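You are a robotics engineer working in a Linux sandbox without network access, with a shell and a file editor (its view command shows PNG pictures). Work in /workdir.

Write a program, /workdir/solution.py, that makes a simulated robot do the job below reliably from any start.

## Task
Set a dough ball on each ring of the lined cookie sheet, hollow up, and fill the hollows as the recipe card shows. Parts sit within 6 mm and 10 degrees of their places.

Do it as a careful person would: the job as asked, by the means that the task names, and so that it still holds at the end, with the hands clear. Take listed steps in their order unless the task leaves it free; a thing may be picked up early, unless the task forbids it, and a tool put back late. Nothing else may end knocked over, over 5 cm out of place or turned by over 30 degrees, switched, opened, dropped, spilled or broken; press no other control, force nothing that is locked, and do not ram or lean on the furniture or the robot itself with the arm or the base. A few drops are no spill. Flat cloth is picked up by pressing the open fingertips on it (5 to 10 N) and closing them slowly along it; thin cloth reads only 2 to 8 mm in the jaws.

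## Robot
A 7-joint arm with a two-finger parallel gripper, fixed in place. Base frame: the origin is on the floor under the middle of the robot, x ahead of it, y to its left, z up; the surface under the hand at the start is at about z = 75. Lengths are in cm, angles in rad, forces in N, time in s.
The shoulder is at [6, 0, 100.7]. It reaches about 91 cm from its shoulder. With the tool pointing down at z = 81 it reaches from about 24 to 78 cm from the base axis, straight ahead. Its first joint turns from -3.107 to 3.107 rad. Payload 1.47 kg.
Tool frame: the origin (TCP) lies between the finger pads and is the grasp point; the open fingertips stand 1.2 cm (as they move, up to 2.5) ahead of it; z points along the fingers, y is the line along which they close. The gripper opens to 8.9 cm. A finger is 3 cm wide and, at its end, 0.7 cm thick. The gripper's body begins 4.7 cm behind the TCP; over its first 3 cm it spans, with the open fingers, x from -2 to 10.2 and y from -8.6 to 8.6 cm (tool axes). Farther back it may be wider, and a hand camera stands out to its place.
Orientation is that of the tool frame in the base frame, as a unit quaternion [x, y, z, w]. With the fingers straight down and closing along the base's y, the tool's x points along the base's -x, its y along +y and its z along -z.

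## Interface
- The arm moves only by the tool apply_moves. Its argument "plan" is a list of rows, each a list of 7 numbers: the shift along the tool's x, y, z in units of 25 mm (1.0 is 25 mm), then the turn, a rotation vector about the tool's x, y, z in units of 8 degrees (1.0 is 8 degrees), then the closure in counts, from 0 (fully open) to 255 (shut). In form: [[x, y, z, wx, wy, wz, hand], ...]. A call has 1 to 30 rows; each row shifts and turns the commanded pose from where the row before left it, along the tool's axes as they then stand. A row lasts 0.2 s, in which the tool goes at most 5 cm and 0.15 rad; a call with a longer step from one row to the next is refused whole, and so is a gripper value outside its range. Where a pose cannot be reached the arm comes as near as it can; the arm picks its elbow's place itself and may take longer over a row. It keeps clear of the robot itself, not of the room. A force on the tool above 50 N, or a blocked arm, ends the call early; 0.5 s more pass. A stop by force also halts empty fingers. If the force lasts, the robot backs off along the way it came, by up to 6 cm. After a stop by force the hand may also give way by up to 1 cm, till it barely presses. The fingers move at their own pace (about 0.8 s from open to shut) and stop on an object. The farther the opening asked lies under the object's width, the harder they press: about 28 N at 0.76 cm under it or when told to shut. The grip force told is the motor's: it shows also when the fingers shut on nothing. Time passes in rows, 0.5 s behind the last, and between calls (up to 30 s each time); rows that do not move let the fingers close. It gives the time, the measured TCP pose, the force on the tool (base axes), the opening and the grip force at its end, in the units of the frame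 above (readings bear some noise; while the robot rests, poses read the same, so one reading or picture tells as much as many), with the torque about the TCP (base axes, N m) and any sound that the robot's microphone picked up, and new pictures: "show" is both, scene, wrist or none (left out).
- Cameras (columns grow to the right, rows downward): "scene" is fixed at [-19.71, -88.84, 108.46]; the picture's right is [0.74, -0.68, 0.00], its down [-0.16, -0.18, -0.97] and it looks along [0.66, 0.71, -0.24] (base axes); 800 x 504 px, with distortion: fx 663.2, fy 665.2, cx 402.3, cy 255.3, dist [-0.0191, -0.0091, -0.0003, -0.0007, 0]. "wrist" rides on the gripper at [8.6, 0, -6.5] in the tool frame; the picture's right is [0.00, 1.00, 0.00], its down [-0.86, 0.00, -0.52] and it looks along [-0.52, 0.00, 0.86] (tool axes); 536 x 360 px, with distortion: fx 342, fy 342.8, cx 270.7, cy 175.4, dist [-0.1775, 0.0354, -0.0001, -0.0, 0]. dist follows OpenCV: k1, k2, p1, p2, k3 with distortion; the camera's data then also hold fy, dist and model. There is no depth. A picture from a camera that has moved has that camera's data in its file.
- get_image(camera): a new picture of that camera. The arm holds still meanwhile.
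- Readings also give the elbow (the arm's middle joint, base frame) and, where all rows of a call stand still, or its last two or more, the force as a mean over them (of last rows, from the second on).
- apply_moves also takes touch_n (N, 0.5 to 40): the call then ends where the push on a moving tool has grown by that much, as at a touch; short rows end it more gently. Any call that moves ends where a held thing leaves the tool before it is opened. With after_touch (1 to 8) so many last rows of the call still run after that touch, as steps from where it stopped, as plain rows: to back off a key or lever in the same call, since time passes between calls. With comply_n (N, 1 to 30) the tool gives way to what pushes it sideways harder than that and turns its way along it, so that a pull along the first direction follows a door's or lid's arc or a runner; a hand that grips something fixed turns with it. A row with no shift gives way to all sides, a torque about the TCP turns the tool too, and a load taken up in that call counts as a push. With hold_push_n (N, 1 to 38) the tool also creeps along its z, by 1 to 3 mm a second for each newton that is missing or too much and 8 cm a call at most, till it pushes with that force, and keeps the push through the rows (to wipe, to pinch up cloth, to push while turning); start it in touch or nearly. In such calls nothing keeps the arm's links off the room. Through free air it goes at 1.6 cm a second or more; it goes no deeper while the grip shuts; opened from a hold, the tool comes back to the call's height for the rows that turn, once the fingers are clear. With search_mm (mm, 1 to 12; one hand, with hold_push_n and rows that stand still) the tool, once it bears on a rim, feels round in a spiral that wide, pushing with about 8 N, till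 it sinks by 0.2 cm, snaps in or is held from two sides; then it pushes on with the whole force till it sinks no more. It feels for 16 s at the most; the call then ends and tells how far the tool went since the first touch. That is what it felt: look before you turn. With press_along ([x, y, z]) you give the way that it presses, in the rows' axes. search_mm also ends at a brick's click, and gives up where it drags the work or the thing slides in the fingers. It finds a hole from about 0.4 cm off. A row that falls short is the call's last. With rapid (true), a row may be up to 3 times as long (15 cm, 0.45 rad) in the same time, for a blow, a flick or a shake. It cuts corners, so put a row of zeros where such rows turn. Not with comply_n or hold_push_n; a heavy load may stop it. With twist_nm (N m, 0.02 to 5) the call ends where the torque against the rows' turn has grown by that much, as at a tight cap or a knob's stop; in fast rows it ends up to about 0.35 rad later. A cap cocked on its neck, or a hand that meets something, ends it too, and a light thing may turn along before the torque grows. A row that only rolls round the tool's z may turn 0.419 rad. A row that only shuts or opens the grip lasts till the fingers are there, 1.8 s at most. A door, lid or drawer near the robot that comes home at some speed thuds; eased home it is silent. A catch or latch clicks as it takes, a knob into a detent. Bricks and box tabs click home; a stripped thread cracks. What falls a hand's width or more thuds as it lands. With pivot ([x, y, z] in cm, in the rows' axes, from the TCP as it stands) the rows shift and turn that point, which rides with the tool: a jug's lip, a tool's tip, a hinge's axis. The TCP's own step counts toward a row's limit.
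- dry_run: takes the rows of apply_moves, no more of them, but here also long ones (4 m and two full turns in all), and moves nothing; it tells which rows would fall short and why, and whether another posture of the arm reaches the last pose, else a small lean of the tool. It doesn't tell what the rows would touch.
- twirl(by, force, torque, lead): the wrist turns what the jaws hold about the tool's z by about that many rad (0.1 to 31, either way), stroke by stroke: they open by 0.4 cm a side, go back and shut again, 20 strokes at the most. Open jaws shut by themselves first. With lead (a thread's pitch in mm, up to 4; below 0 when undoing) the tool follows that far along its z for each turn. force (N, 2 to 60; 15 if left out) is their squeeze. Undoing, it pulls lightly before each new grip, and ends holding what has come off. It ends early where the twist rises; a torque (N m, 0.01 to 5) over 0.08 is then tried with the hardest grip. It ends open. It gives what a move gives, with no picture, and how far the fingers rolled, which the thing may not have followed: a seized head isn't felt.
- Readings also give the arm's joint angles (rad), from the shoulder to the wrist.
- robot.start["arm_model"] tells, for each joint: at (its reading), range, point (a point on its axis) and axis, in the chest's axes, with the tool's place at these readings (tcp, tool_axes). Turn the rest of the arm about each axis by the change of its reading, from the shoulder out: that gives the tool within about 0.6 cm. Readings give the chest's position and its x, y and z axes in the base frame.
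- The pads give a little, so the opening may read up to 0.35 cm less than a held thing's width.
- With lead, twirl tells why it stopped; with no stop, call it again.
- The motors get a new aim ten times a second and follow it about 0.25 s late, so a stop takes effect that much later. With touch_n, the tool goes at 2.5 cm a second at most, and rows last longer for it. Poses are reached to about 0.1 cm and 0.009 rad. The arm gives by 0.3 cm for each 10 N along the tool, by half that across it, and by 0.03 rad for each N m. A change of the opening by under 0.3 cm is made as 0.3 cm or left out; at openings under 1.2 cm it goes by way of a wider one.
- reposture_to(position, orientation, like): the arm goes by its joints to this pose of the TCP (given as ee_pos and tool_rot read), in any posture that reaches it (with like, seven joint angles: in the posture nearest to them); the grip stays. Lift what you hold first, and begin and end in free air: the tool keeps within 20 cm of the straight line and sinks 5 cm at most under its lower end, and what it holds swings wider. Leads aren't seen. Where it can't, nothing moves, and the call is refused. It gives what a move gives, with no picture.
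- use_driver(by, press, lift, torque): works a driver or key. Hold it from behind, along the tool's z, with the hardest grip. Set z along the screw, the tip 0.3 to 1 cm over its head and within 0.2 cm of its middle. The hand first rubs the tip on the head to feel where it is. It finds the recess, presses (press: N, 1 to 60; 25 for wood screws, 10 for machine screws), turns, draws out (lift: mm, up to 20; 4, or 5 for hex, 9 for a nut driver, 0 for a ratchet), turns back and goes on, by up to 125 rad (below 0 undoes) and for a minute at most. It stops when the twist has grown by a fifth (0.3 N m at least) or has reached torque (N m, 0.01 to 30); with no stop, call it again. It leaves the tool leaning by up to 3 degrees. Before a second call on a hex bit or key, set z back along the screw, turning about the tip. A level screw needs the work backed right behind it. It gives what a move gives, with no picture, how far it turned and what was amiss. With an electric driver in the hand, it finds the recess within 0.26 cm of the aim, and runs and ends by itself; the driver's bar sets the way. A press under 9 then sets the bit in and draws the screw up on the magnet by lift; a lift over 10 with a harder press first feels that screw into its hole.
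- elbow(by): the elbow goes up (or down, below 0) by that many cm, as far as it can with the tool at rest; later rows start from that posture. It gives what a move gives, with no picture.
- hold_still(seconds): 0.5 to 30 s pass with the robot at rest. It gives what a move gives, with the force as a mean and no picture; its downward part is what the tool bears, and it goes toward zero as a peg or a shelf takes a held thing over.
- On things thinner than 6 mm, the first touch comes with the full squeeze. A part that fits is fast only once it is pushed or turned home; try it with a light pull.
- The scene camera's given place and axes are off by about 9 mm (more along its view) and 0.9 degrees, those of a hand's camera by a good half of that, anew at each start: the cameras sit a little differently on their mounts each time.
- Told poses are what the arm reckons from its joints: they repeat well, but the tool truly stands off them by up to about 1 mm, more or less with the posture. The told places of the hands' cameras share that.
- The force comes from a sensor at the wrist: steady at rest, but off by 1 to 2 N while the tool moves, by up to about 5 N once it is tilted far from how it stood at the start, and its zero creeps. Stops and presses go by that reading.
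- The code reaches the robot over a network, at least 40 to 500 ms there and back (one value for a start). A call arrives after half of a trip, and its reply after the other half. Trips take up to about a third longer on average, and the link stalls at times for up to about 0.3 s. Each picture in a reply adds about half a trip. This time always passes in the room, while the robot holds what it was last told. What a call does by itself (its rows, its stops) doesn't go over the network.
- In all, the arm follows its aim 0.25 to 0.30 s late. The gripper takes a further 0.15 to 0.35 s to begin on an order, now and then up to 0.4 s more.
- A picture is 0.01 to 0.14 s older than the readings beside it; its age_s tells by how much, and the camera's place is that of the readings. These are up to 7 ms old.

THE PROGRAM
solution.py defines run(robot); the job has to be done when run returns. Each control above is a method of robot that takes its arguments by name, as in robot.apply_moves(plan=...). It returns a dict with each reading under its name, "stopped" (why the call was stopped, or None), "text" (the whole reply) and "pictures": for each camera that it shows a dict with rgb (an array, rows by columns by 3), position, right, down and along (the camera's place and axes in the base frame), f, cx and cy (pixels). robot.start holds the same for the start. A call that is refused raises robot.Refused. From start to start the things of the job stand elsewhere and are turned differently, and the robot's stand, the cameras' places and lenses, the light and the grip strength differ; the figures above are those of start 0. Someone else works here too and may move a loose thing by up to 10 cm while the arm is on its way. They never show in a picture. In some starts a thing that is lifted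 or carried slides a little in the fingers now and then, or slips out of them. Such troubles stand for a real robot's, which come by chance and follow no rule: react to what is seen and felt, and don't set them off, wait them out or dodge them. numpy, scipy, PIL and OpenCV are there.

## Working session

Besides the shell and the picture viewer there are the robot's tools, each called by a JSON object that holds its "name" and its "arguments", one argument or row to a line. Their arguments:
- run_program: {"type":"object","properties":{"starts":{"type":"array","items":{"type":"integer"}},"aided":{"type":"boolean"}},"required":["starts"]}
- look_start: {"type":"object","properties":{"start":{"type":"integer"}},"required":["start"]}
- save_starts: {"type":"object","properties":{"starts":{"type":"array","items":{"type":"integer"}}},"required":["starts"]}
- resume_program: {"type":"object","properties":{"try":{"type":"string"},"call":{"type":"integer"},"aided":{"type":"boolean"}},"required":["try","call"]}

Start 0 reads:
clock: 0.0
ee_pos: [31.32, -39.94, 102.68]
tool_rot: [0.003, 1.0, 0.001, 0.0]
contact_force: [0.0, 0.0, 0.0]
torque: [0.0, 0.0, 0.0]
finger_gap: 8.87
finger_force: 0.0
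joint angles: [-0.984, -0.019, -0.021, 1.888, 0.0, 1.272, 2.14]
elbow: [8.5, -3.99, 130.12]
chest position: [-0.01, -0.01, 100.69]
chest axes: [[1.0, -0.0002, 0.0], [0.0002, 1.0, 0.0], [0.0, 0.0, 1.0]]
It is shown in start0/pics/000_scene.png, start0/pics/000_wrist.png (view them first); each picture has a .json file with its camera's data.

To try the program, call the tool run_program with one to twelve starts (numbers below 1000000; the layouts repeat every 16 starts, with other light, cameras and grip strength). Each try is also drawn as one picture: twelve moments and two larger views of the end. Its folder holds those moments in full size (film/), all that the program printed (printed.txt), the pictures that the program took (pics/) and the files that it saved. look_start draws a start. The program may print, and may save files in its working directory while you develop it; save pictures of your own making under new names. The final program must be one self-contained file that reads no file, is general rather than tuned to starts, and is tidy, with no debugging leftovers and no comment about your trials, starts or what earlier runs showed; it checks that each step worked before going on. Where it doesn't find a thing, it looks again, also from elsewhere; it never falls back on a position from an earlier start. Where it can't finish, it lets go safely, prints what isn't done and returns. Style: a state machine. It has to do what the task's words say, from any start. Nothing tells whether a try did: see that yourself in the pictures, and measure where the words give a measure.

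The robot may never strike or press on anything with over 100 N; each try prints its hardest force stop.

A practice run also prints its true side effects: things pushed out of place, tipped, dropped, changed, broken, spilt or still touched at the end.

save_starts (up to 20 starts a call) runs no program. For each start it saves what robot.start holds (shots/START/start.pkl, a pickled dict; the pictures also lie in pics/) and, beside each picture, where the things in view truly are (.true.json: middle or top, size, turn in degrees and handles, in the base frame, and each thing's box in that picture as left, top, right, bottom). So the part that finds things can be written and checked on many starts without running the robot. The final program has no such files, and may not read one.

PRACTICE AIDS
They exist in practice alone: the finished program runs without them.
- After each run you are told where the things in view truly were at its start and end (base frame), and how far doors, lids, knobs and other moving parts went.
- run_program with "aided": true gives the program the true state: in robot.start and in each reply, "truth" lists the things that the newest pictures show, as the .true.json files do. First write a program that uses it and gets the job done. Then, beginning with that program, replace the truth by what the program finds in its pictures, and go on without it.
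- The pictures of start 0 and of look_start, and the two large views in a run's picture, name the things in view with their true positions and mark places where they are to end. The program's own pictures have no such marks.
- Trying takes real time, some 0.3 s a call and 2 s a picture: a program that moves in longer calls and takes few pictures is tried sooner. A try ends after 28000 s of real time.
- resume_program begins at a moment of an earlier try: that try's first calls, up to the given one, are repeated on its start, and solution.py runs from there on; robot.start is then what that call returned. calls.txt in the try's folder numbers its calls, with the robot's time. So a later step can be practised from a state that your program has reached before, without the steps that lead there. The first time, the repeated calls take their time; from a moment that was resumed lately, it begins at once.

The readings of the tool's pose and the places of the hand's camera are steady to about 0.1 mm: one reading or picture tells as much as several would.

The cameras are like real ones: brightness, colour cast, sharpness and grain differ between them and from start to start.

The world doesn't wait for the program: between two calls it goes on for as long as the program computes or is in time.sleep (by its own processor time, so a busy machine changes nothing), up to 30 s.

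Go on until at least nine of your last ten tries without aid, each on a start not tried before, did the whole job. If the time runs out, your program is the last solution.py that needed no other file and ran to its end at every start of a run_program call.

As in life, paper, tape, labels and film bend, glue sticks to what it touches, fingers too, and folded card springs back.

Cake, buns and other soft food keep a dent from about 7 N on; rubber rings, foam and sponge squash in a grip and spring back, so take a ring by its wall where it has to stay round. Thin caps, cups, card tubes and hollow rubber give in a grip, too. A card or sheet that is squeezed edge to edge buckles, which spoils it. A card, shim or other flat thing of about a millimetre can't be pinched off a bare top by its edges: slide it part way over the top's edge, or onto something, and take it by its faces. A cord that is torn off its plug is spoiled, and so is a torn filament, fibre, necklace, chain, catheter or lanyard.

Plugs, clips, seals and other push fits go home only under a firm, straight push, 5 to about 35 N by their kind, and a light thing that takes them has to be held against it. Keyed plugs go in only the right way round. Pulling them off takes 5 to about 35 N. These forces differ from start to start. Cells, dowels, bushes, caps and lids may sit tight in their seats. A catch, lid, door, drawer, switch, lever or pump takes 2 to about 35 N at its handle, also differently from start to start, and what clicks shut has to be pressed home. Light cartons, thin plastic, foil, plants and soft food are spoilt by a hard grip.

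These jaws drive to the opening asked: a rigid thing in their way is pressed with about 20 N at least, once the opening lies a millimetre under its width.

```bash
cd /workdir; ls -laR . | head -50; cat start0/pics/*.json; nproc; python3 -c "import cv2, scipy, numpy; print(cv2.__version__, scipy.__version__, numpy.__version__)"
```

```text
.:
total 16
drwxr-xr-x  4 agent agent 4096 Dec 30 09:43 .
drwxr-xr-x 22 root  root  4096 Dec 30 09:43 ..
drwxr-xr-x  2 agent agent 4096 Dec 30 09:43 pics
drwxr-xr-x  3 agent agent 4096 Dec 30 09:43 start0

./pics:
total 8
drwxr-xr-x 2 agent agent 4096 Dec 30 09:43 .
drwxr-xr-x 4 agent agent 4096 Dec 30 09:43 ..

./start0:
total 12
drwxr-xr-x 3 agent agent 4096 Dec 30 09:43 .
drwxr-xr-x 4 agent agent 4096 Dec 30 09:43 ..
drwxr-xr-x 2 agent agent 4096 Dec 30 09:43 pics

./start0/pics:
total 776
drwxr-xr-x 2 agent agent   4096 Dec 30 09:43 .
drwxr-xr-x 3 agent agent   4096 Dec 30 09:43 ..
-rw-r--r-- 1 agent agent    277 Jan  1  1970 000_scene.json
-rw-r--r-- 1 agent agent 520732 Jan  1  1970 000_scene.png
-rw-r--r-- 1 agent agent    272 Jan  1  1970 000_wrist.json
-rw-r--r-- 1 agent agent 252896 Jan  1  1970 000_wrist.png
{"position": [-19.71, -88.84, 108.46], "right": [0.737, -0.6759, 0.0], "down": [-0.1641, -0.1789, -0.9701], "along": [0.6557, 0.7149, -0.2428], "f": 663.2, "cx": 402.3, "cy": 255.3, "fy": 665.2, "dist": [-0.0191, -0.0091, -0.0003, -0.0007, 0], "model": "radial", "age_s": 0.06}{"position": [22.71, -39.96, 109.12], "right": [0.0023, 1.0, 0.0006], "down": [0.8563, -0.0023, 0.5164], "along": [0.5164, -0.0007, -0.8563], "f": 342.0, "cx": 270.7, "cy": 175.4, "fy": 342.8, "dist": [-0.1775, 0.0354, -0.0001, -0.0, 0], "model": "radial", "age_s": 0.037}2
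4.12.0 1.16.1 2.3.5
```

View /workdir/start0/pics/000_scene.png

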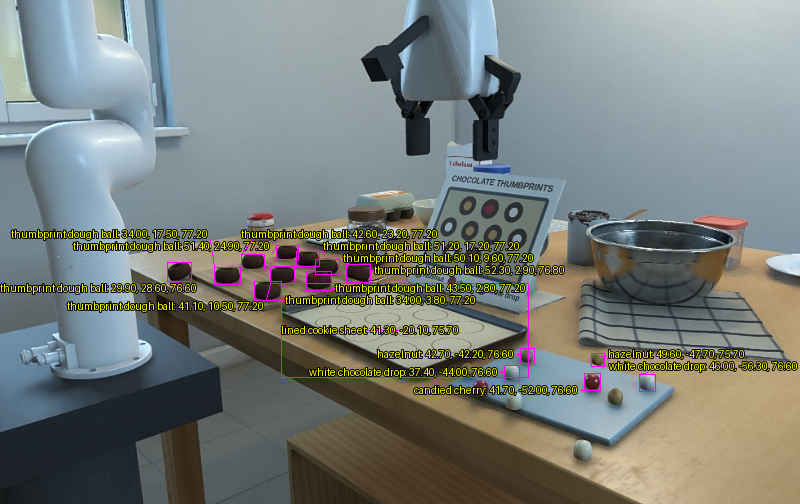

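View /workdir/start0/pics/000_wrist.png

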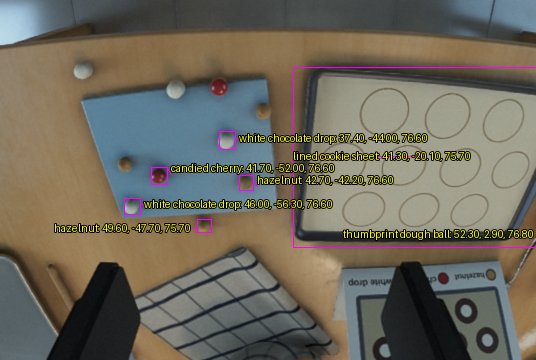

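{"name": "save_starts", "arguments": {
  "starts": [0,1,2,3,4,5,6,7,8,9,10,11,12,13,14,15]
}}

```text
shots/0: start.pkl, pics/000_scene.true.json, pics/000_wrist.true.json
shots/1: start.pkl, pics/000_scene.true.json, pics/000_wrist.true.json
shots/2: start.pkl, pics/000_scene.true.json, pics/000_wrist.true.json
shots/3: start.pkl, pics/000_scene.true.json, pics/000_wrist.true.json
shots/4: start.pkl, pics/000_scene.true.json, pics/000_wrist.true.json
shots/5: start.pkl, pics/000_scene.true.json, pics/000_wrist.true.json
shots/6: start.pkl, pics/000_scene.true.json, pics/000_wrist.true.json
shots/7: start.pkl, pics/000_scene.true.json, pics/000_wrist.true.json
shots/8: start.pkl, pics/000_scene.true.json, pics/000_wrist.true.json
shots/9: start.pkl, pics/000_scene.true.json, pics/000_wrist.true.json
shots/10: start.pkl, pics/000_scene.true.json, pics/000_wrist.true.json
shots/11: start.pkl, pics/000_scene.true.json, pics/000_wrist.true.json
shots/12: start.pkl, pics/000_scene.true.json, pics/000_wrist.true.json
shots/13: start.pkl, pics/000_scene.true.json, pics/000_wrist.true.json
shots/14: start.pkl, pics/000_scene.true.json, pics/000_wrist.true.json
shots/15: start.pkl, pics/000_scene.true.json, pics/000_wrist.true.json
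```

{"name": "look_start", "arguments": {
  "start": 1
}}

```text
clock: 0.0
ee_pos: [44.55, 29.38, 101.09]
tool_rot: [0.001, 1.0, 0.0, -0.001]
contact_force: [0.0, 0.0, 0.0]
torque: [0.0, 0.0, 0.0]
finger_gap: 8.88
finger_force: 0.0
joint angles: [0.574, 0.026, 0.077, 1.881, -0.002, 1.234, -2.489]
elbow: [10.8, 3.61, 129.8]
chest position: [0.0, -0.02, 100.7]
chest axes: [[1.0, 0.0004, 0.0], [-0.0004, 1.0, 0.0], [0.0, 0.0, 1.0]]
pictures: runs/002_start1/pics/000_scene.png, runs/002_start1/pics/000_wrist.png
```

```bash
cd /workdir; ls -R shots/0 runs; cat shots/0/pics/*.true.json; python3 -c "
import pickle
d=pickle.load(open('shots/0/start.pkl','rb'))
for k,v in d.items():
    if k=='pictures':
        for c,p in v.items():
            print(c,{a:(b if a!='rgb' else b.shape) for a,b in p.items()})
    else: print(k,repr(v))
"
```

```text
runs:
002_start1

runs/002_start1:
pics

runs/002_start1/pics:
000_scene.json
000_scene.png
000_wrist.json
000_wrist.png

shots/0:
pics
start.pkl

shots/0/pics:
000_scene.json
000_scene.png
000_scene.true.json
000_wrist.json
000_wrist.png
000_wrist.true.json
{"time_s": 0.0, "things": [{"name": "lined cookie sheet", "centre": [41.3, -20.1, 75.7], "size": [32.0, 22.0, 1.4], "yaw": -92.0, "tilt": 0, "foot_top_z": [75.0, 76.4], "box": [281, 283, 528, 377]}, {"name": "thumbprint dough ball", "centre": [29.9, 28.6, 76.6], "size": [4.3, 4.3, 2.4], "yaw": 84.0, "tilt": 19, "foot_top_z": [74.7, 78.6], "box": [167, 262, 191, 281]}, {"name": "thumbprint dough ball", "centre": [51.4, 24.9, 77.2], "size": [4.3, 4.3, 2.4], "yaw": -172.0, "tilt": 0, "foot_top_z": [76.0, 78.4], "box": [276, 245, 298, 259]}, {"name": "thumbprint dough ball", "centre": [52.3, 2.9, 76.8], "size": [4.3, 4.3, 2.4], "yaw": -88.0, "tilt": 27, "foot_top_z": [74.6, 79.0],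 "box": [346, 264, 370, 282]}, {"name": "thumbprint dough ball", "centre": [42.6, 23.2, 77.2], "size": [4.3, 4.3, 2.4], "yaw": -33.0, "tilt": 0, "foot_top_z": [76.0, 78.4], "box": [241, 254, 264, 269]}, {"name": "thumbprint dough ball", "centre": [34.0, 3.8, 77.2], "size": [4.3, 4.3, 2.4], "yaw": 96.0, "tilt": 0, "foot_top_z": [76.0, 78.4], "box": [254, 281, 281, 300]}, {"name": "thumbprint dough ball", "centre": [50.1, 9.6, 77.2], "size": [4.3, 4.3, 2.4], "yaw": -74.0, "tilt": 0, "foot_top_z": [76.0, 78.4], "box": [315, 259, 339, 274]}, {"name": "thumbprint dough ball", "centre": [41.1, 10.5, 77.2], "size": [4.3, 4.3, 2.4], "yaw": -170.0, "tilt": 0, "foot_top_z": [76.0, 78.4], "box": [270, 266, 294, 283]}, {"name": "thumbprint dough ball", "centre": [51.2, 17.2, 77.2], "size": [4.3, 4.3, 2.4], "yaw": -10.0, "tilt": 0, "foot_top_z": [76.0, 78.4], "box": [296, 251, 319, 266]}, {"name": "thumbprint dough ball", "centre": [43.5, 2.8, 77.2], "size": [4.3, 4.3, 2.4], "yaw": 47.0, "tilt": 0, "foot_top_z": [76.0, 78.4], "box": [306, 271, 331, 290]}, {"name": "thumbprint dough ball", "centre": [34.0, 17.5, 77.2], "size": [4.3, 4.3, 2.4], "yaw": -125.0, "tilt": 0, "foot_top_z": [76.0, 78.4], "box": [214, 267, 240, 284]}, {"name": "hazelnut", "centre": [42.7, -42.2, 76.6], "size": [1.6, 1.5, 1.7], "yaw": -172.0, "tilt": 0, "foot_top_z": [75.8, 77.5], "box": [520, 348, 534, 363]}, {"name": "candied cherry", "centre": [41.7, -52.0, 76.6], "size": [1.8, 1.7, 1.6], "yaw": -68.0, "tilt": 0, "foot_top_z": [75.8, 77.4], "box": [584, 373, 600, 390]}, {"name": "white chocolate drop", "centre": [46.0, -56.3, 76.6], "size": [1.7, 1.6, 1.5], "yaw": -74.0, "tilt": 0, "foot_top_z": [75.8, 77.3], "box": [639, 374, 655, 391]}, {"name": "white chocolate drop", "centre": [37.4, -44.0, 76.6], "size":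 [1.7, 1.6, 1.5], "yaw": -122.0, "tilt": 0, "foot_top_z": [75.8, 77.3], "box": [504, 365, 519, 381]}, {"name": "hazelnut", "centre": [49.6, -47.7, 75.7], "size": [1.6, 1.5, 1.7], "yaw": 145.0, "tilt": 97, "foot_top_z": [74.5, 76.9], "box": [591, 353, 604, 366]}]}{"time_s": 0.0, "things": [{"name": "lined cookie sheet", "centre": [41.3, -20.1, 75.7], "size": [32.0, 22.0, 1.4], "yaw": -92.0, "tilt": 0, "foot_top_z": [75.0, 76.4], "box": [293, 67, 560, 247]}, {"name": "thumbprint dough ball", "centre": [29.9, 28.6, 76.6], "size": [4.3, 4.3, 2.4], "yaw": 84.0, "tilt": 19, "foot_top_z": [74.7, 78.6]}, {"name": "thumbprint dough ball", "centre": [51.4, 24.9, 77.2], "size": [4.3, 4.3, 2.4], "yaw": -172.0, "tilt": 0, "foot_top_z": [76.0, 78.4]}, {"name": "thumbprint dough ball", "centre": [52.3, 2.9, 76.8], "size": [4.3, 4.3, 2.4], "yaw": -88.0, "tilt": 27, "foot_top_z": [74.6, 79.0], "box": [540, 225, 560, 249]}, {"name": "thumbprint dough ball", "centre": [42.6, 23.2, 77.2], "size": [4.3, 4.3, 2.4], "yaw": -33.0, "tilt": 0, "foot_top_z": [76.0, 78.4]}, {"name": "thumbprint dough ball", "centre": [34.0, 3.8, 77.2], "size": [4.3, 4.3, 2.4], "yaw": 96.0, "tilt": 0, "foot_top_z": [76.0, 78.4]}, {"name": "thumbprint dough ball", "centre": [50.1, 9.6, 77.2], "size": [4.3, 4.3, 2.4], "yaw": -74.0, "tilt": 0, "foot_top_z": [76.0, 78.4]}, {"name": "thumbprint dough ball", "centre": [41.1, 10.5, 77.2], "size": [4.3, 4.3, 2.4], "yaw": -170.0, "tilt": 0, "foot_top_z": [76.0, 78.4]}, {"name": "thumbprint dough ball", "centre": [51.2, 17.2, 77.2], "size": [4.3, 4.3, 2.4], "yaw": -10.0, "tilt": 0, "foot_top_z": [76.0, 78.4]}, {"name": "thumbprint dough ball", "centre": [43.5, 2.8, 77.2], "size": [4.3, 4.3, 2.4], "yaw": 47.0, "tilt": 0, "foot_top_z": [76.0, 78.4]}, {"name": "thumbprint dough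 ball", "centre": [34.0, 17.5, 77.2], "size": [4.3, 4.3, 2.4], "yaw": -125.0, "tilt": 0, "foot_top_z": [76.0, 78.4]}, {"name": "hazelnut", "centre": [42.7, -42.2, 76.6], "size": [1.6, 1.5, 1.7], "yaw": -172.0, "tilt": 0, "foot_top_z": [75.8, 77.5], "box": [239, 175, 253, 190]}, {"name": "candied cherry", "centre": [41.7, -52.0, 76.6], "size": [1.8, 1.7, 1.6], "yaw": -68.0, "tilt": 0, "foot_top_z": [75.8, 77.4], "box": [151, 167, 167, 184]}, {"name": "white chocolate drop", "centre": [46.0, -56.3, 76.6], "size": [1.7, 1.6, 1.5], "yaw": -74.0, "tilt": 0, "foot_top_z": [75.8, 77.3], "box": [124, 198, 140, 214]}, {"name": "white chocolate drop", "centre": [37.4, -44.0, 76.6], "size": [1.7, 1.6, 1.5], "yaw": -122.0, "tilt": 0, "foot_top_z": [75.8, 77.3], "box": [219, 131, 235, 149]}, {"name": "hazelnut", "centre": [49.6, -47.7, 75.7], "size": [1.6, 1.5, 1.7], "yaw": 145.0, "tilt": 97, "foot_top_z": [74.5, 76.9], "box": [197, 219, 211, 232]}]}stopped None
text 'clock: 0.0\nee_pos: [31.32, -39.94, 102.68]\ntool_rot: [0.003, 1.0, 0.001, 0.0]\ncontact_force: [0.0, 0.0, 0.0]\ntorque: [0.0, 0.0, 0.0]\nfinger_gap: 8.87\nfinger_force: 0.0\njoint angles: [-0.984, -0.019, -0.021, 1.888, 0.0, 1.272, 2.14]\nelbow: [8.5, -3.99, 130.12]\nchest position: [-0.01, -0.01, 100.69]\nchest axes: [[1.0, -0.0002, 0.0], [0.0002, 1.0, 0.0], [0.0, 0.0, 1.0]]'
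clock 0.0
ee_pos [31.32, -39.94, 102.68]
tool_rot [0.003, 1.0, 0.001, 0.0]
contact_force [0.0, 0.0, 0.0]
torque [0.0, 0.0, 0.0]
finger_gap 8.87
finger_force 0.0
joint angles [-0.984, -0.019, -0.021, 1.888, 0.0, 1.272, 2.14]
elbow [8.5, -3.99, 130.12]
chest position [-0.01, -0.01, 100.69]
chest axes [[1.0, -0.0002, 0.0], [0.0002, 1.0, 0.0], [0.0, 0.0, 1.0]]
scene {'position': array([-19.71, -88.84, 108.46]), 'right': array([ 0.737 , -0.6759,  0.    ]), 'down': array([-0.1641, -0.1789, -0.9701]), 'along': array([ 0.6557,  0.7149, -0.2428]), 'f': 663.2, 'cx': 402.3, 'cy': 255.3, 'fy': 665.2, 'dist': array([-0.0191, -0.0091, -0.0003, -0.0007,  0.    ]), 'model': 'radial', 'age_s': 0.06, 'rgb': (504, 800, 3)}
wrist {'position': array([ 22.71, -39.96, 109.12]), 'right': array([2.3e-03, 1.0e+00, 6.0e-04]), 'down': array([ 0.8563, -0.0023,  0.5164]), 'along': array([ 5.164e-01, -7.000e-04, -8.563e-01]), 'f': 342.0, 'cx': 270.7, 'cy': 175.4, 'fy': 342.8, 'dist': array([-1.775e-01,  3.540e-02, -1.000e-04, -0.000e+00,  0.000e+00]), 'model': 'radial', 'age_s': 0.037, 'rgb': (360, 536, 3)}
arm_model {'at': [-0.98349, -0.01833, -0.02182, 1.88932, -0.00035, 1.272, 2.14065], 'range': [[-3.05433, 3.05433], [-2.02458, 2.05949], [-3.05433, 3.05433], [-0.05236, 3.15905], [-3.05433, 3.05433], [-1.65806, 3.10669], [-3.05433, 3.05433]], 'point': [[6.0, 0.0, 0.0], [6.0, 0.0, 0.0], [5.7, 0.45, 29.3], [8.51, -3.98, 29.39], [27.27, -33.54, 26.67], [27.27, -33.54, 26.67], [31.34, -39.95, 16.96]], 'axis': [[0.0, 0.0, 1.0], [0.8325, 0.5541, 0.0], [-0.0102, 0.0153, 0.9998], [0.8443, 0.5358, 0.0004], [0.512, -0.8065, -0.2956], [0.8443, 0.5359, 0.0001], [-0.0006, 0.0011, -1.0]], 'slides': [False, False, False, False, False, False, False], 'tcp': [31.33, -39.93, 1.98], 'tool_axes': [[-1.0, 0.0043, 0.0006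], [0.0043, 1.0, 0.0011], [-0.0006, 0.0011, -1.0]]}
```

View /workdir/runs/002_start1/pics/000_scene.png

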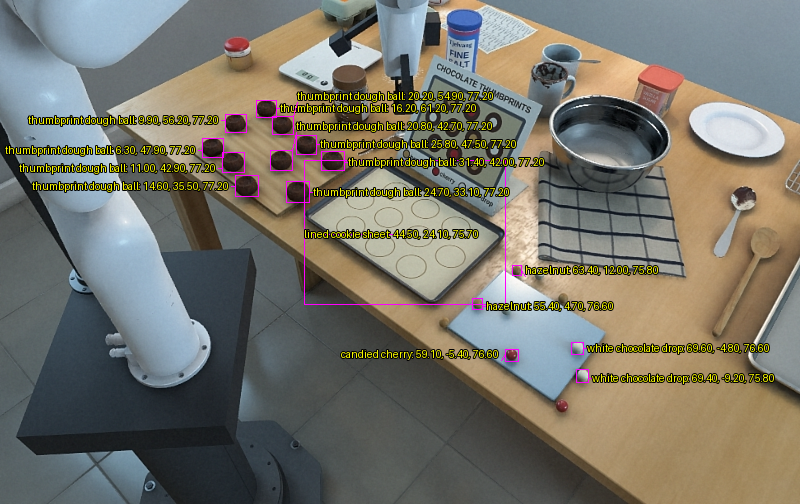

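View /workdir/runs/002_start1/pics/000_wrist.png

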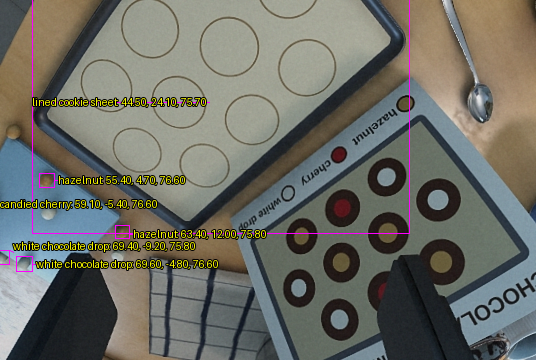

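```bash
cd /workdir; mkdir -p v; cat > mont.py <<'E'
import cv2,sys,numpy as np
def mont(files,cols,out,scale=1.0,labels=None):
    ims=[]
    for i,f in enumerate(files):
        im=cv2.imread(f) if isinstance(f,str) else f
        im=cv2.resize(im,None,fx=scale,fy=scale,interpolation=cv2.INTER_AREA if scale<1 else cv2.INTER_CUBIC)
        if labels: cv2.putText(im,str(labels[i]),(5,20),0,0.6,(0,255,255),2)
        ims.append(im)
    h=max(i.shape[0] for i in ims); w=max(i.shape[1] for i in ims)
    rows=(len(ims)+cols-1)//cols
    M=np.zeros((rows*h,cols*w,3),np.uint8)
    for i,im in enumerate(ims):
        M[(i//cols)*h:(i//cols)*h+im.shape[0],(i%cols)*w:(i%cols)*w+im.shape[1]]=im
    cv2.imwrite(out,M)
E
python3 -c "
from mont import *
for k in range(4):
    r=range(4*k,4*k+4)
    mont([f'shots/{i}/pics/000_scene.png' for i in r],2,f'v/sc{k}.png',1,list(r))
mont([f'shots/{i}/pics/000_wrist.png' for i in range(16)],4,'v/wr.png',0.9,list(range(16)))
"
python3 -c "
import json,pickle
for i in range(16):
    d=pickle.load(open(f'shots/{i}/start.pkl','rb'))
    t=json.load(open(f'shots/{i}/pics/000_scene.true.json'))['things']
    print(i,d['ee_pos'],d['tool_rot'],d['joint angles'],d['chest position'])
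    from collections import Counter
    print('   ',Counter(x['name'] for x in t))
    for x in t:
        if 'sheet' in x['name']: print('   ',x)
    print('   ',[(x['centre'],x['tilt']) for x in t if 'dough' in x['name']], set(tuple(x['size']) for x in t))
"
```

```text
0 [31.32, -39.94, 102.68] [0.003, 1.0, 0.001, 0.0] [-0.984, -0.019, -0.021, 1.888, 0.0, 1.272, 2.14] [-0.01, -0.01, 100.69]
    Counter({'thumbprint dough ball': 10, 'hazelnut': 2, 'white chocolate drop': 2, 'lined cookie sheet': 1, 'candied cherry': 1})
    {'name': 'lined cookie sheet', 'centre': [41.3, -20.1, 75.7], 'size': [32.0, 22.0, 1.4], 'yaw': -92.0, 'tilt': 0, 'foot_top_z': [75.0, 76.4], 'box': [281, 283, 528, 377]}
    [([29.9, 28.6, 76.6], 19), ([51.4, 24.9, 77.2], 0), ([52.3, 2.9, 76.8], 27), ([42.6, 23.2, 77.2], 0), ([34.0, 3.8, 77.2], 0), ([50.1, 9.6, 77.2], 0), ([41.1, 10.5, 77.2], 0), ([51.2, 17.2, 77.2], 0), ([43.5, 2.8, 77.2], 0), ([34.0, 17.5, 77.2], 0)] {(4.3, 4.3, 2.4), (1.6, 1.5, 1.7), (1.7, 1.6, 1.5), (32.0, 22.0, 1.4), (1.8, 1.7, 1.6)}
1 [44.55, 29.38, 101.09] [0.001, 1.0, 0.0, -0.001] [0.574, 0.026, 0.077, 1.881, -0.002, 1.234, -2.489] [0.0, -0.02, 100.7]
    Counter({'thumbprint dough ball': 10, 'hazelnut': 2, 'white chocolate drop': 2, 'lined cookie sheet': 1, 'candied cherry': 1})
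    {'name': 'lined cookie sheet', 'centre': [44.5, 24.1, 75.7], 'size': [32.0, 22.0, 1.4], 'yaw': -45.0, 'tilt': 0, 'foot_top_z': [75.0, 76.4], 'box': [304, 160, 505, 304]}
    [([6.3, 47.9, 77.2], 0), ([11.0, 42.9, 77.2], 0), ([14.6, 35.5, 77.2], 0), ([9.9, 56.2, 77.2], 0), ([24.7, 33.1, 77.2], 0), ([16.2, 61.2, 77.2], 0), ([20.8, 42.7, 77.2], 0), ([20.2, 54.9, 77.2], 0), ([31.4, 42.0, 77.2], 0), ([25.8, 47.5, 77.2], 0)] {(4.3, 4.3, 2.4), (1.6, 1.5, 1.7), (1.7, 1.6, 1.5), (32.0, 22.0, 1.4), (1.8, 1.7, 1.6)}
2 [46.7, 5.66, 101.51] [-0.001, 1.0, 0.0, 0.0] [1.555, -0.686, -1.108, 2.098, -0.609, 1.424, -2.484] [-0.01, -0.01, 100.69]
    Counter({'thumbprint dough ball': 10, 'hazelnut': 2, 'white chocolate drop': 2, 'lined cookie sheet': 1, 'candied cherry': 1})
    {'name': 'lined cookie sheet', 'centre': [48.1, 20.5, 75.7], 'size': [32.0, 22.0, 1.4], 'yaw': -45.0, 'tilt': 0, 'foot_top_z': [75.0, 76.4], 'box': [239, 150, 475, 307]}
    [([9.0, 44.1, 77.2], 0), ([14.9, 39.6, 77.2], 0), ([19.8, 34.8, 77.2], 0), ([11.7, 53.8, 76.7], 19), ([21.3, 26.5, 76.7], 20), ([19.8, 44.5, 77.2], 0), ([36.0, 38.7, 77.2], 0), ([23.2, 53.3, 77.2], 0), ([25.5, 38.5, 77.2], 0), ([30.6, 49.1, 76.9], 36)] {(4.3, 4.3, 2.4), (1.6, 1.5, 1.7), (1.7, 1.6, 1.5), (32.0, 22.0, 1.4), (1.8, 1.7, 1.6)}
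3 [30.99, 42.02, 105.23] [0.0, 1.0, 0.0, 0.0] [1.025, 0.031, 0.009, 1.761, 0.0, 1.351, -2.107] [0.02, -0.01, 100.72]
    Counter({'thumbprint dough ball': 10, 'hazelnut': 2, 'white chocolate drop': 2, 'lined cookie sheet': 1, 'candied cherry': 1})
    {'name': 'lined cookie sheet', 'centre': [48.1, 20.5, 75.7], 'size': [32.0, 22.0, 1.4], 'yaw': -45.0, 'tilt': 0, 'foot_top_z': [75.0, 76.4], 'box': [331, 208, 514, 330]}
    [([18.6, 59.5, 76.9], 32), ([7.2, 41.4, 76.8], 27), ([19.8, 34.8, 77.2], 0), ([11.9, 54.3, 76.6], 16), ([24.7, 29.9, 77.2], 0), ([14.2, 38.5, 77.2], 0), ([24.7, 39.6, 77.2], 0), ([18.6, 46.3, 77.2], 0), ([33.9, 35.5, 77.2], 0), ([31.4, 43.0, 77.2], 0)] {(4.3, 4.3, 2.4), (1.6, 1.5, 1.7), (1.7, 1.6, 1.5), (32.0, 22.0, 1.4), (1.8, 1.7, 1.6)}
4 [45.53, 9.27, 109.11] [0.0, 1.0, 0.0, 0.0] [1.566, -0.578, -0.988, 1.913, -0.473, 1.573, -2.482] [-0.03, 0.0, 100.71]
    Counter({'thumbprint dough ball': 10, 'hazelnut': 2, 'white chocolate drop': 2, 'lined cookie sheet': 1, 'candied cherry': 1})
    {'name': 'lined cookie sheet', 'centre': [49.3, 28.1, 75.7], 'size': [32.0, 22.0, 1.4], 'yaw': -43.0, 'tilt': 0, 'foot_top_z': [75.0, 76.4], 'box': [380, 195, 541, 317]}
    [([10.1, 52.1, 77.2], 0), ([10.8, 44.6, 76.7], 21), ([19.6, 42.2, 77.2], 0), ([16.9, 65.6, 76.7], 24), ([22.9, 33.2, 76.9], 39), ([37.3, 46.5, 77.2], 0), ([24.6, 47.0, 77.2], 0), ([27.7, 60.4, 76.7], 21), ([32.3, 41.8, 77.2], 0), ([29.6, 51.7, 77.2], 0)] {(4.3, 4.3, 2.4), (1.6, 1.5, 1.7), (1.7, 1.6, 1.5), (32.0, 22.0, 1.4), (1.8, 1.7, 1.6)}
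5 [45.1, -10.54, 102.01] [0.0, 1.0, 0.0, 0.0] [-1.758, -0.82, 1.094, 2.091, 0.707, 1.522, 2.265] [-0.0, 0.01, 100.71]
    Counter({'thumbprint dough ball': 9, 'hazelnut': 2, 'candied cherry': 2, 'white chocolate drop': 2, 'lined cookie sheet': 1})
    {'name': 'lined cookie sheet', 'centre': [48.1, 27.6, 75.7], 'size': [32.0, 22.0, 1.4], 'yaw': -45.0, 'tilt': 0, 'foot_top_z': [75.0, 76.4], 'box': [310, 215, 477, 364]}
    [([33.0, 51.3, 77.2], 0), ([19.8, 41.8, 77.2], 0), ([18.6, 54.3, 77.2], 0), ([24.5, 33.2, 77.2], 0), ([25.9, 57.4, 77.2], 0), ([25.3, 48.2, 77.2], 0), ([20.4, 63.7, 77.2], 0), ([31.7, 43.4, 77.2], 0), ([12.7, 58.6, 77.2], 0)] {(4.3, 4.3, 2.4), (1.6, 1.5, 1.7), (1.7, 1.6, 1.5), (32.0, 22.0, 1.4), (1.8, 1.7, 1.6)}
6 [36.61, 1.53, 107.99] [-0.001, 1.0, -0.003, 0.0] [1.258, -0.929, -0.714, 2.197, -0.564, 1.716, -2.449] [0.01, -0.01, 100.71]
    Counter({'thumbprint dough ball': 10, 'hazelnut': 2, 'white chocolate drop': 2, 'lined cookie sheet': 1, 'candied cherry': 1})
    {'name': 'lined cookie sheet', 'centre': [44.3, -25.0, 75.7], 'size': [32.0, 22.0, 1.4], 'yaw': -90.0, 'tilt': 0, 'foot_top_z': [75.0, 76.4], 'box': [341, 193, 499, 320]}
    [([29.2, 21.9, 76.9], 31), ([33.7, 12.0, 77.2], 0), ([33.9, 5.1, 77.2], 0), ([40.3, 19.1, 77.2], 0), ([33.5, -4.2, 77.2], 0), ([40.5, 12.2, 77.2], 0), ([40.8, 5.3, 77.2], 0), ([47.1, 19.2, 77.2], 0), ([47.4, -3.9, 77.2], 0), ([48.1, 3.2, 77.2], 0)] {(4.3, 4.3, 2.4), (1.6, 1.5, 1.7), (1.7, 1.6, 1.5), (32.0, 22.0, 1.4), (1.8, 1.7, 1.6)}
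7 [47.69, -1.16, 104.29] [0.0, 1.0, -0.001, 0.0] [1.466, -0.721, -1.105, 2.004, -0.634, 1.525, -2.625] [0.01, -0.0, 100.69]
    Counter({'thumbprint dough ball': 10, 'hazelnut': 2, 'white chocolate drop': 2, 'lined cookie sheet': 1, 'candied cherry': 1})
    {'name': 'lined cookie sheet', 'centre': [40.6, -25.4, 75.7], 'size': [32.0, 22.0, 1.4], 'yaw': -94.0, 'tilt': 0, 'foot_top_z': [75.0, 76.4], 'box': [364, 229, 495, 358]}
    [([30.8, 17.8, 77.2], 0), ([49.5, 19.4, 77.2], 0), ([32.7, 9.4, 77.2], 0), ([41.5, 21.9, 77.2], 0), ([30.8, 1.5, 77.2], 0), ([40.0, 4.7, 77.2], 0), ([50.7, -3.5, 76.8], 26), ([46.8, 11.5, 77.2], 0), ([39.5, -2.1, 77.2], 0), ([46.6, 4.6, 77.2], 0)] {(4.3, 4.3, 2.4), (1.6, 1.5, 1.7), (1.7, 1.6, 1.5), (32.0, 22.0, 1.4), (1.8, 1.7, 1.6)}
8 [37.54, 11.33, 106.27] [-0.001, 1.0, 0.0, 0.0] [1.187, -0.639, -0.614, 2.213, -0.353, 1.48, -2.436] [0.0, 0.0, 100.7]
    Counter({'thumbprint dough ball': 9, 'hazelnut': 2, 'candied cherry': 2, 'white chocolate drop': 2, 'lined cookie sheet': 1})
    {'name': 'lined cookie sheet', 'centre': [55.1, 27.6, 75.7], 'size': [32.0, 22.0, 1.4], 'yaw': -45.0, 'tilt': 0, 'foot_top_z': [75.0, 76.4], 'box': [345, 165, 564, 322]}
    [([10.4, 52.1, 76.5], 13), ([22.0, 46.7, 77.2], 0), ([45.2, 49.0, 76.8], 26), ([22.0, 56.5, 77.2], 0), ([25.2, 37.6, 76.8], 27), ([34.3, 60.8, 76.6], 19), ([33.0, 36.1, 77.2], 0), ([36.6, 41.8, 77.2], 0), ([36.6, 51.6, 77.2], 0)] {(4.3, 4.3, 2.4), (1.6, 1.5, 1.7), (1.7, 1.6, 1.5), (32.0, 22.0, 1.4), (1.8, 1.7, 1.6)}
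9 [43.69, -30.76, 103.54] [0.0, 1.0, 0.0, 0.0] [-0.632, 0.024, -0.054, 1.815, 0.002, 1.3, 2.456] [-0.0, -0.0, 100.7]
    Counter({'thumbprint dough ball': 10, 'hazelnut': 2, 'white chocolate drop': 2, 'lined cookie sheet': 1, 'candied cherry': 1})
    {'name': 'lined cookie sheet', 'centre': [43.5, -9.5, 75.7], 'size': [32.0, 22.0, 1.4], 'yaw': -90.0, 'tilt': 0, 'foot_top_z': [75.0, 76.4], 'box': [313, 128, 506, 266]}
    [([29.4, 36.0, 76.7], 21), ([30.2, 28.9, 76.9], 42), ([34.5, 17.4, 77.2], 0), ([39.9, 29.1, 77.2], 0), ([43.8, 37.3, 77.2], 0), ([48.2, 19.1, 77.2], 0), ([52.1, 27.4, 76.8], 27), ([52.1, 35.2, 76.8], 26), ([41.1, 14.7, 77.2], 0), ([47.9, 12.8, 77.2], 0)] {(4.3, 4.3, 2.4), (1.6, 1.5, 1.7), (1.7, 1.6, 1.5), (32.0, 22.0, 1.4), (1.8, 1.7, 1.6)}
10 [45.58, -7.93, 103.68] [0.001, 1.0, 0.0, 0.0] [-1.703, -0.824, 1.07, 2.051, 0.698, 1.569, 2.332] [0.01, 0.01, 100.7]
    Counter({'thumbprint dough ball': 10, 'hazelnut': 2, 'white chocolate drop': 2, 'lined cookie sheet': 1, 'candied cherry': 1})
    {'name': 'lined cookie sheet', 'centre': [51.7, 22.6, 75.7], 'size': [32.0, 22.0, 1.4], 'yaw': -48.0, 'tilt': 0, 'foot_top_z': [75.0, 76.4], 'box': [265, 280, 499, 370]}
    [([32.1, 51.7, 77.2], 0), ([38.1, 44.2, 77.2], 0), ([20.7, 39.7, 77.2], 0), ([14.5, 44.1, 77.2], 0), ([26.7, 31.4, 77.2], 0), ([9.4, 50.3, 77.2], 0), ([25.8, 44.2, 77.2], 0), ([19.1, 59.1, 77.2], 0), ([33.2, 38.9, 77.2], 0), ([23.1, 64.2, 76.8], 27)] {(4.3, 4.3, 2.4), (1.6, 1.5, 1.7), (1.7, 1.6, 1.5), (32.0, 22.0, 1.4), (1.8, 1.7, 1.6)}
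11 [16.64, 31.48, 99.38] [0.0, 1.0, 0.0, 0.0] [1.26, -0.489, -0.012, 2.424, -0.007, 1.206, -1.89] [0.01, 0.0, 100.7]
    Counter({'thumbprint dough ball': 10, 'hazelnut': 2, 'white chocolate drop': 2, 'lined cookie sheet': 1, 'candied cherry': 1})
    {'name': 'lined cookie sheet', 'centre': [48.1, 20.5, 75.7], 'size': [32.0, 22.0, 1.4], 'yaw': -45.0, 'tilt': 0, 'foot_top_z': [75.0, 76.4], 'box': [369, 162, 554, 311]}
    [([7.4, 45.3, 77.2], 0), ([12.5, 40.6, 77.2], 0), ([34.4, 39.6, 77.2], 0), ([12.2, 50.3, 77.2], 0), ([22.2, 27.4, 77.2], 0), ([18.8, 60.5, 76.6], 16), ([20.0, 38.8, 77.2], 0), ([21.2, 52.9, 77.2], 0), ([27.2, 36.1, 77.2], 0), ([29.3, 46.5, 77.2], 0)] {(4.3, 4.3, 2.4), (1.6, 1.5, 1.7), (1.7, 1.6, 1.5), (32.0, 22.0, 1.4), (1.8, 1.7, 1.6)}
12 [21.84, 35.22, 99.98] [0.0, 1.0, 0.0, 0.0] [1.168, -0.3, -0.017, 2.253, -0.005, 1.189, -1.988] [0.01, 0.0, 100.7]
    Counter({'thumbprint dough ball': 10, 'hazelnut': 2, 'white chocolate drop': 2, 'lined cookie sheet': 1, 'candied cherry': 1})
    {'name': 'lined cookie sheet', 'centre': [52.7, 25.9, 75.7], 'size': [32.0, 22.0, 1.4], 'yaw': -45.0, 'tilt': 0, 'foot_top_z': [75.0, 76.4], 'box': [335, 221, 516, 345]}
    [([17.1, 51.6, 77.2], 0), ([22.0, 46.7, 77.2], 0), ([25.5, 40.5, 77.2], 0), ([22.0, 56.5, 77.2], 0), ([28.4, 34.6, 76.8], 30), ([26.9, 51.6, 77.2], 0), ([31.8, 46.7, 77.2], 0), ([26.8, 61.4, 77.2], 0), ([36.6, 41.8, 77.2], 0), ([38.7, 55.1, 76.9], 34)] {(4.3, 4.3, 2.4), (1.6, 1.5, 1.7), (1.7, 1.6, 1.5), (32.0, 22.0, 1.4), (1.8, 1.7, 1.6)}
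13 [42.12, -19.16, 101.64] [0.0, 1.0, 0.0, 0.0] [-0.686, -0.234, 0.18, 2.14, 0.044, 1.234, 2.615] [-0.0, -0.02, 100.7]
    Counter({'thumbprint dough ball': 10, 'hazelnut': 2, 'white chocolate drop': 2, 'lined cookie sheet': 1, 'candied cherry': 1})
    {'name': 'lined cookie sheet', 'centre': [51.6, 24.1, 75.7], 'size': [32.0, 22.0, 1.4], 'yaw': -45.0, 'tilt': 0, 'foot_top_z': [75.0, 76.4], 'box': [272, 153, 491, 322]}
    [([14.6, 41.6, 76.8], 30), ([23.0, 59.1, 77.2], 0), ([19.1, 35.9, 76.7], 20), ([38.4, 42.3, 77.2], 0), ([29.1, 32.6, 77.2], 0), ([27.1, 44.9, 77.2], 0), ([17.9, 52.6, 77.2], 0), ([29.3, 52.1, 77.2], 0), ([34.0, 37.4, 77.2], 0), ([34.1, 47.1, 77.2], 0)] {(4.3, 4.3, 2.4), (1.6, 1.5, 1.7), (1.7, 1.6, 1.5), (32.0, 22.0, 1.4), (1.8, 1.7, 1.6)}
14 [25.7, -38.9, 107.73] [0.0, 1.0, 0.0, 0.0] [-1.105, -0.145, 0.002, 1.881, 0.0, 1.405, 2.039] [-0.0, -0.02, 100.7]
    Counter({'thumbprint dough ball': 10, 'hazelnut': 2, 'white chocolate drop': 2, 'lined cookie sheet': 1, 'candied cherry': 1})
    {'name': 'lined cookie sheet', 'centre': [43.5, -14.5, 75.7], 'size': [32.0, 22.0, 1.4], 'yaw': -90.0, 'tilt': 0, 'foot_top_z': [75.0, 76.4], 'box': [275, 272, 496, 365]}
    [([31.1, 24.8, 77.2], 0), ([29.7, 9.4, 76.9], 38), ([33.3, 15.5, 77.2], 0), ([45.4, 31.4, 77.2], 0), ([48.6, 6.4, 77.2], 0), ([38.5, 29.5, 77.2], 0), ([31.1, 32.3, 77.2], 0), ([46.8, 23.1, 77.2], 0), ([40.9, 14.4, 77.2], 0), ([49.3, 14.9, 77.2], 0)] {(4.3, 4.3, 2.4), (1.6, 1.5, 1.7), (1.7, 1.6, 1.5), (32.0, 22.0, 1.4), (1.8, 1.7, 1.6)}
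15 [36.67, 16.88, 103.36] [0.0, 1.0, 0.0, 0.0] [1.08, -0.501, -0.466, 2.267, -0.223, 1.335, -2.424] [0.01, 0.02, 100.71]
    Counter({'thumbprint dough ball': 10, 'hazelnut': 2, 'white chocolate drop': 2, 'lined cookie sheet': 1, 'candied cherry': 1})
    {'name': 'lined cookie sheet', 'centre': [45.3, 26.4, 75.7], 'size': [32.0, 22.0, 1.4], 'yaw': -45.0, 'tilt': 0, 'foot_top_z': [75.0, 76.4], 'box': [301, 220, 514, 328]}
    [([5.1, 51.3, 77.2], 0), ([13.0, 46.2, 77.2], 0), ([18.0, 41.4, 77.2], 0), ([16.2, 63.2, 77.2], 0), ([21.3, 34.8, 77.2], 0), ([34.1, 45.5, 77.2], 0), ([10.8, 56.9, 77.2], 0), ([18.5, 55.2, 77.2], 0), ([27.8, 41.8, 77.2], 0), ([27.5, 51.5, 77.2], 0)] {(4.3, 4.3, 2.4), (1.6, 1.5, 1.7), (1.7, 1.6, 1.5), (32.0, 22.0, 1.4), (1.8, 1.7, 1.6)}
```

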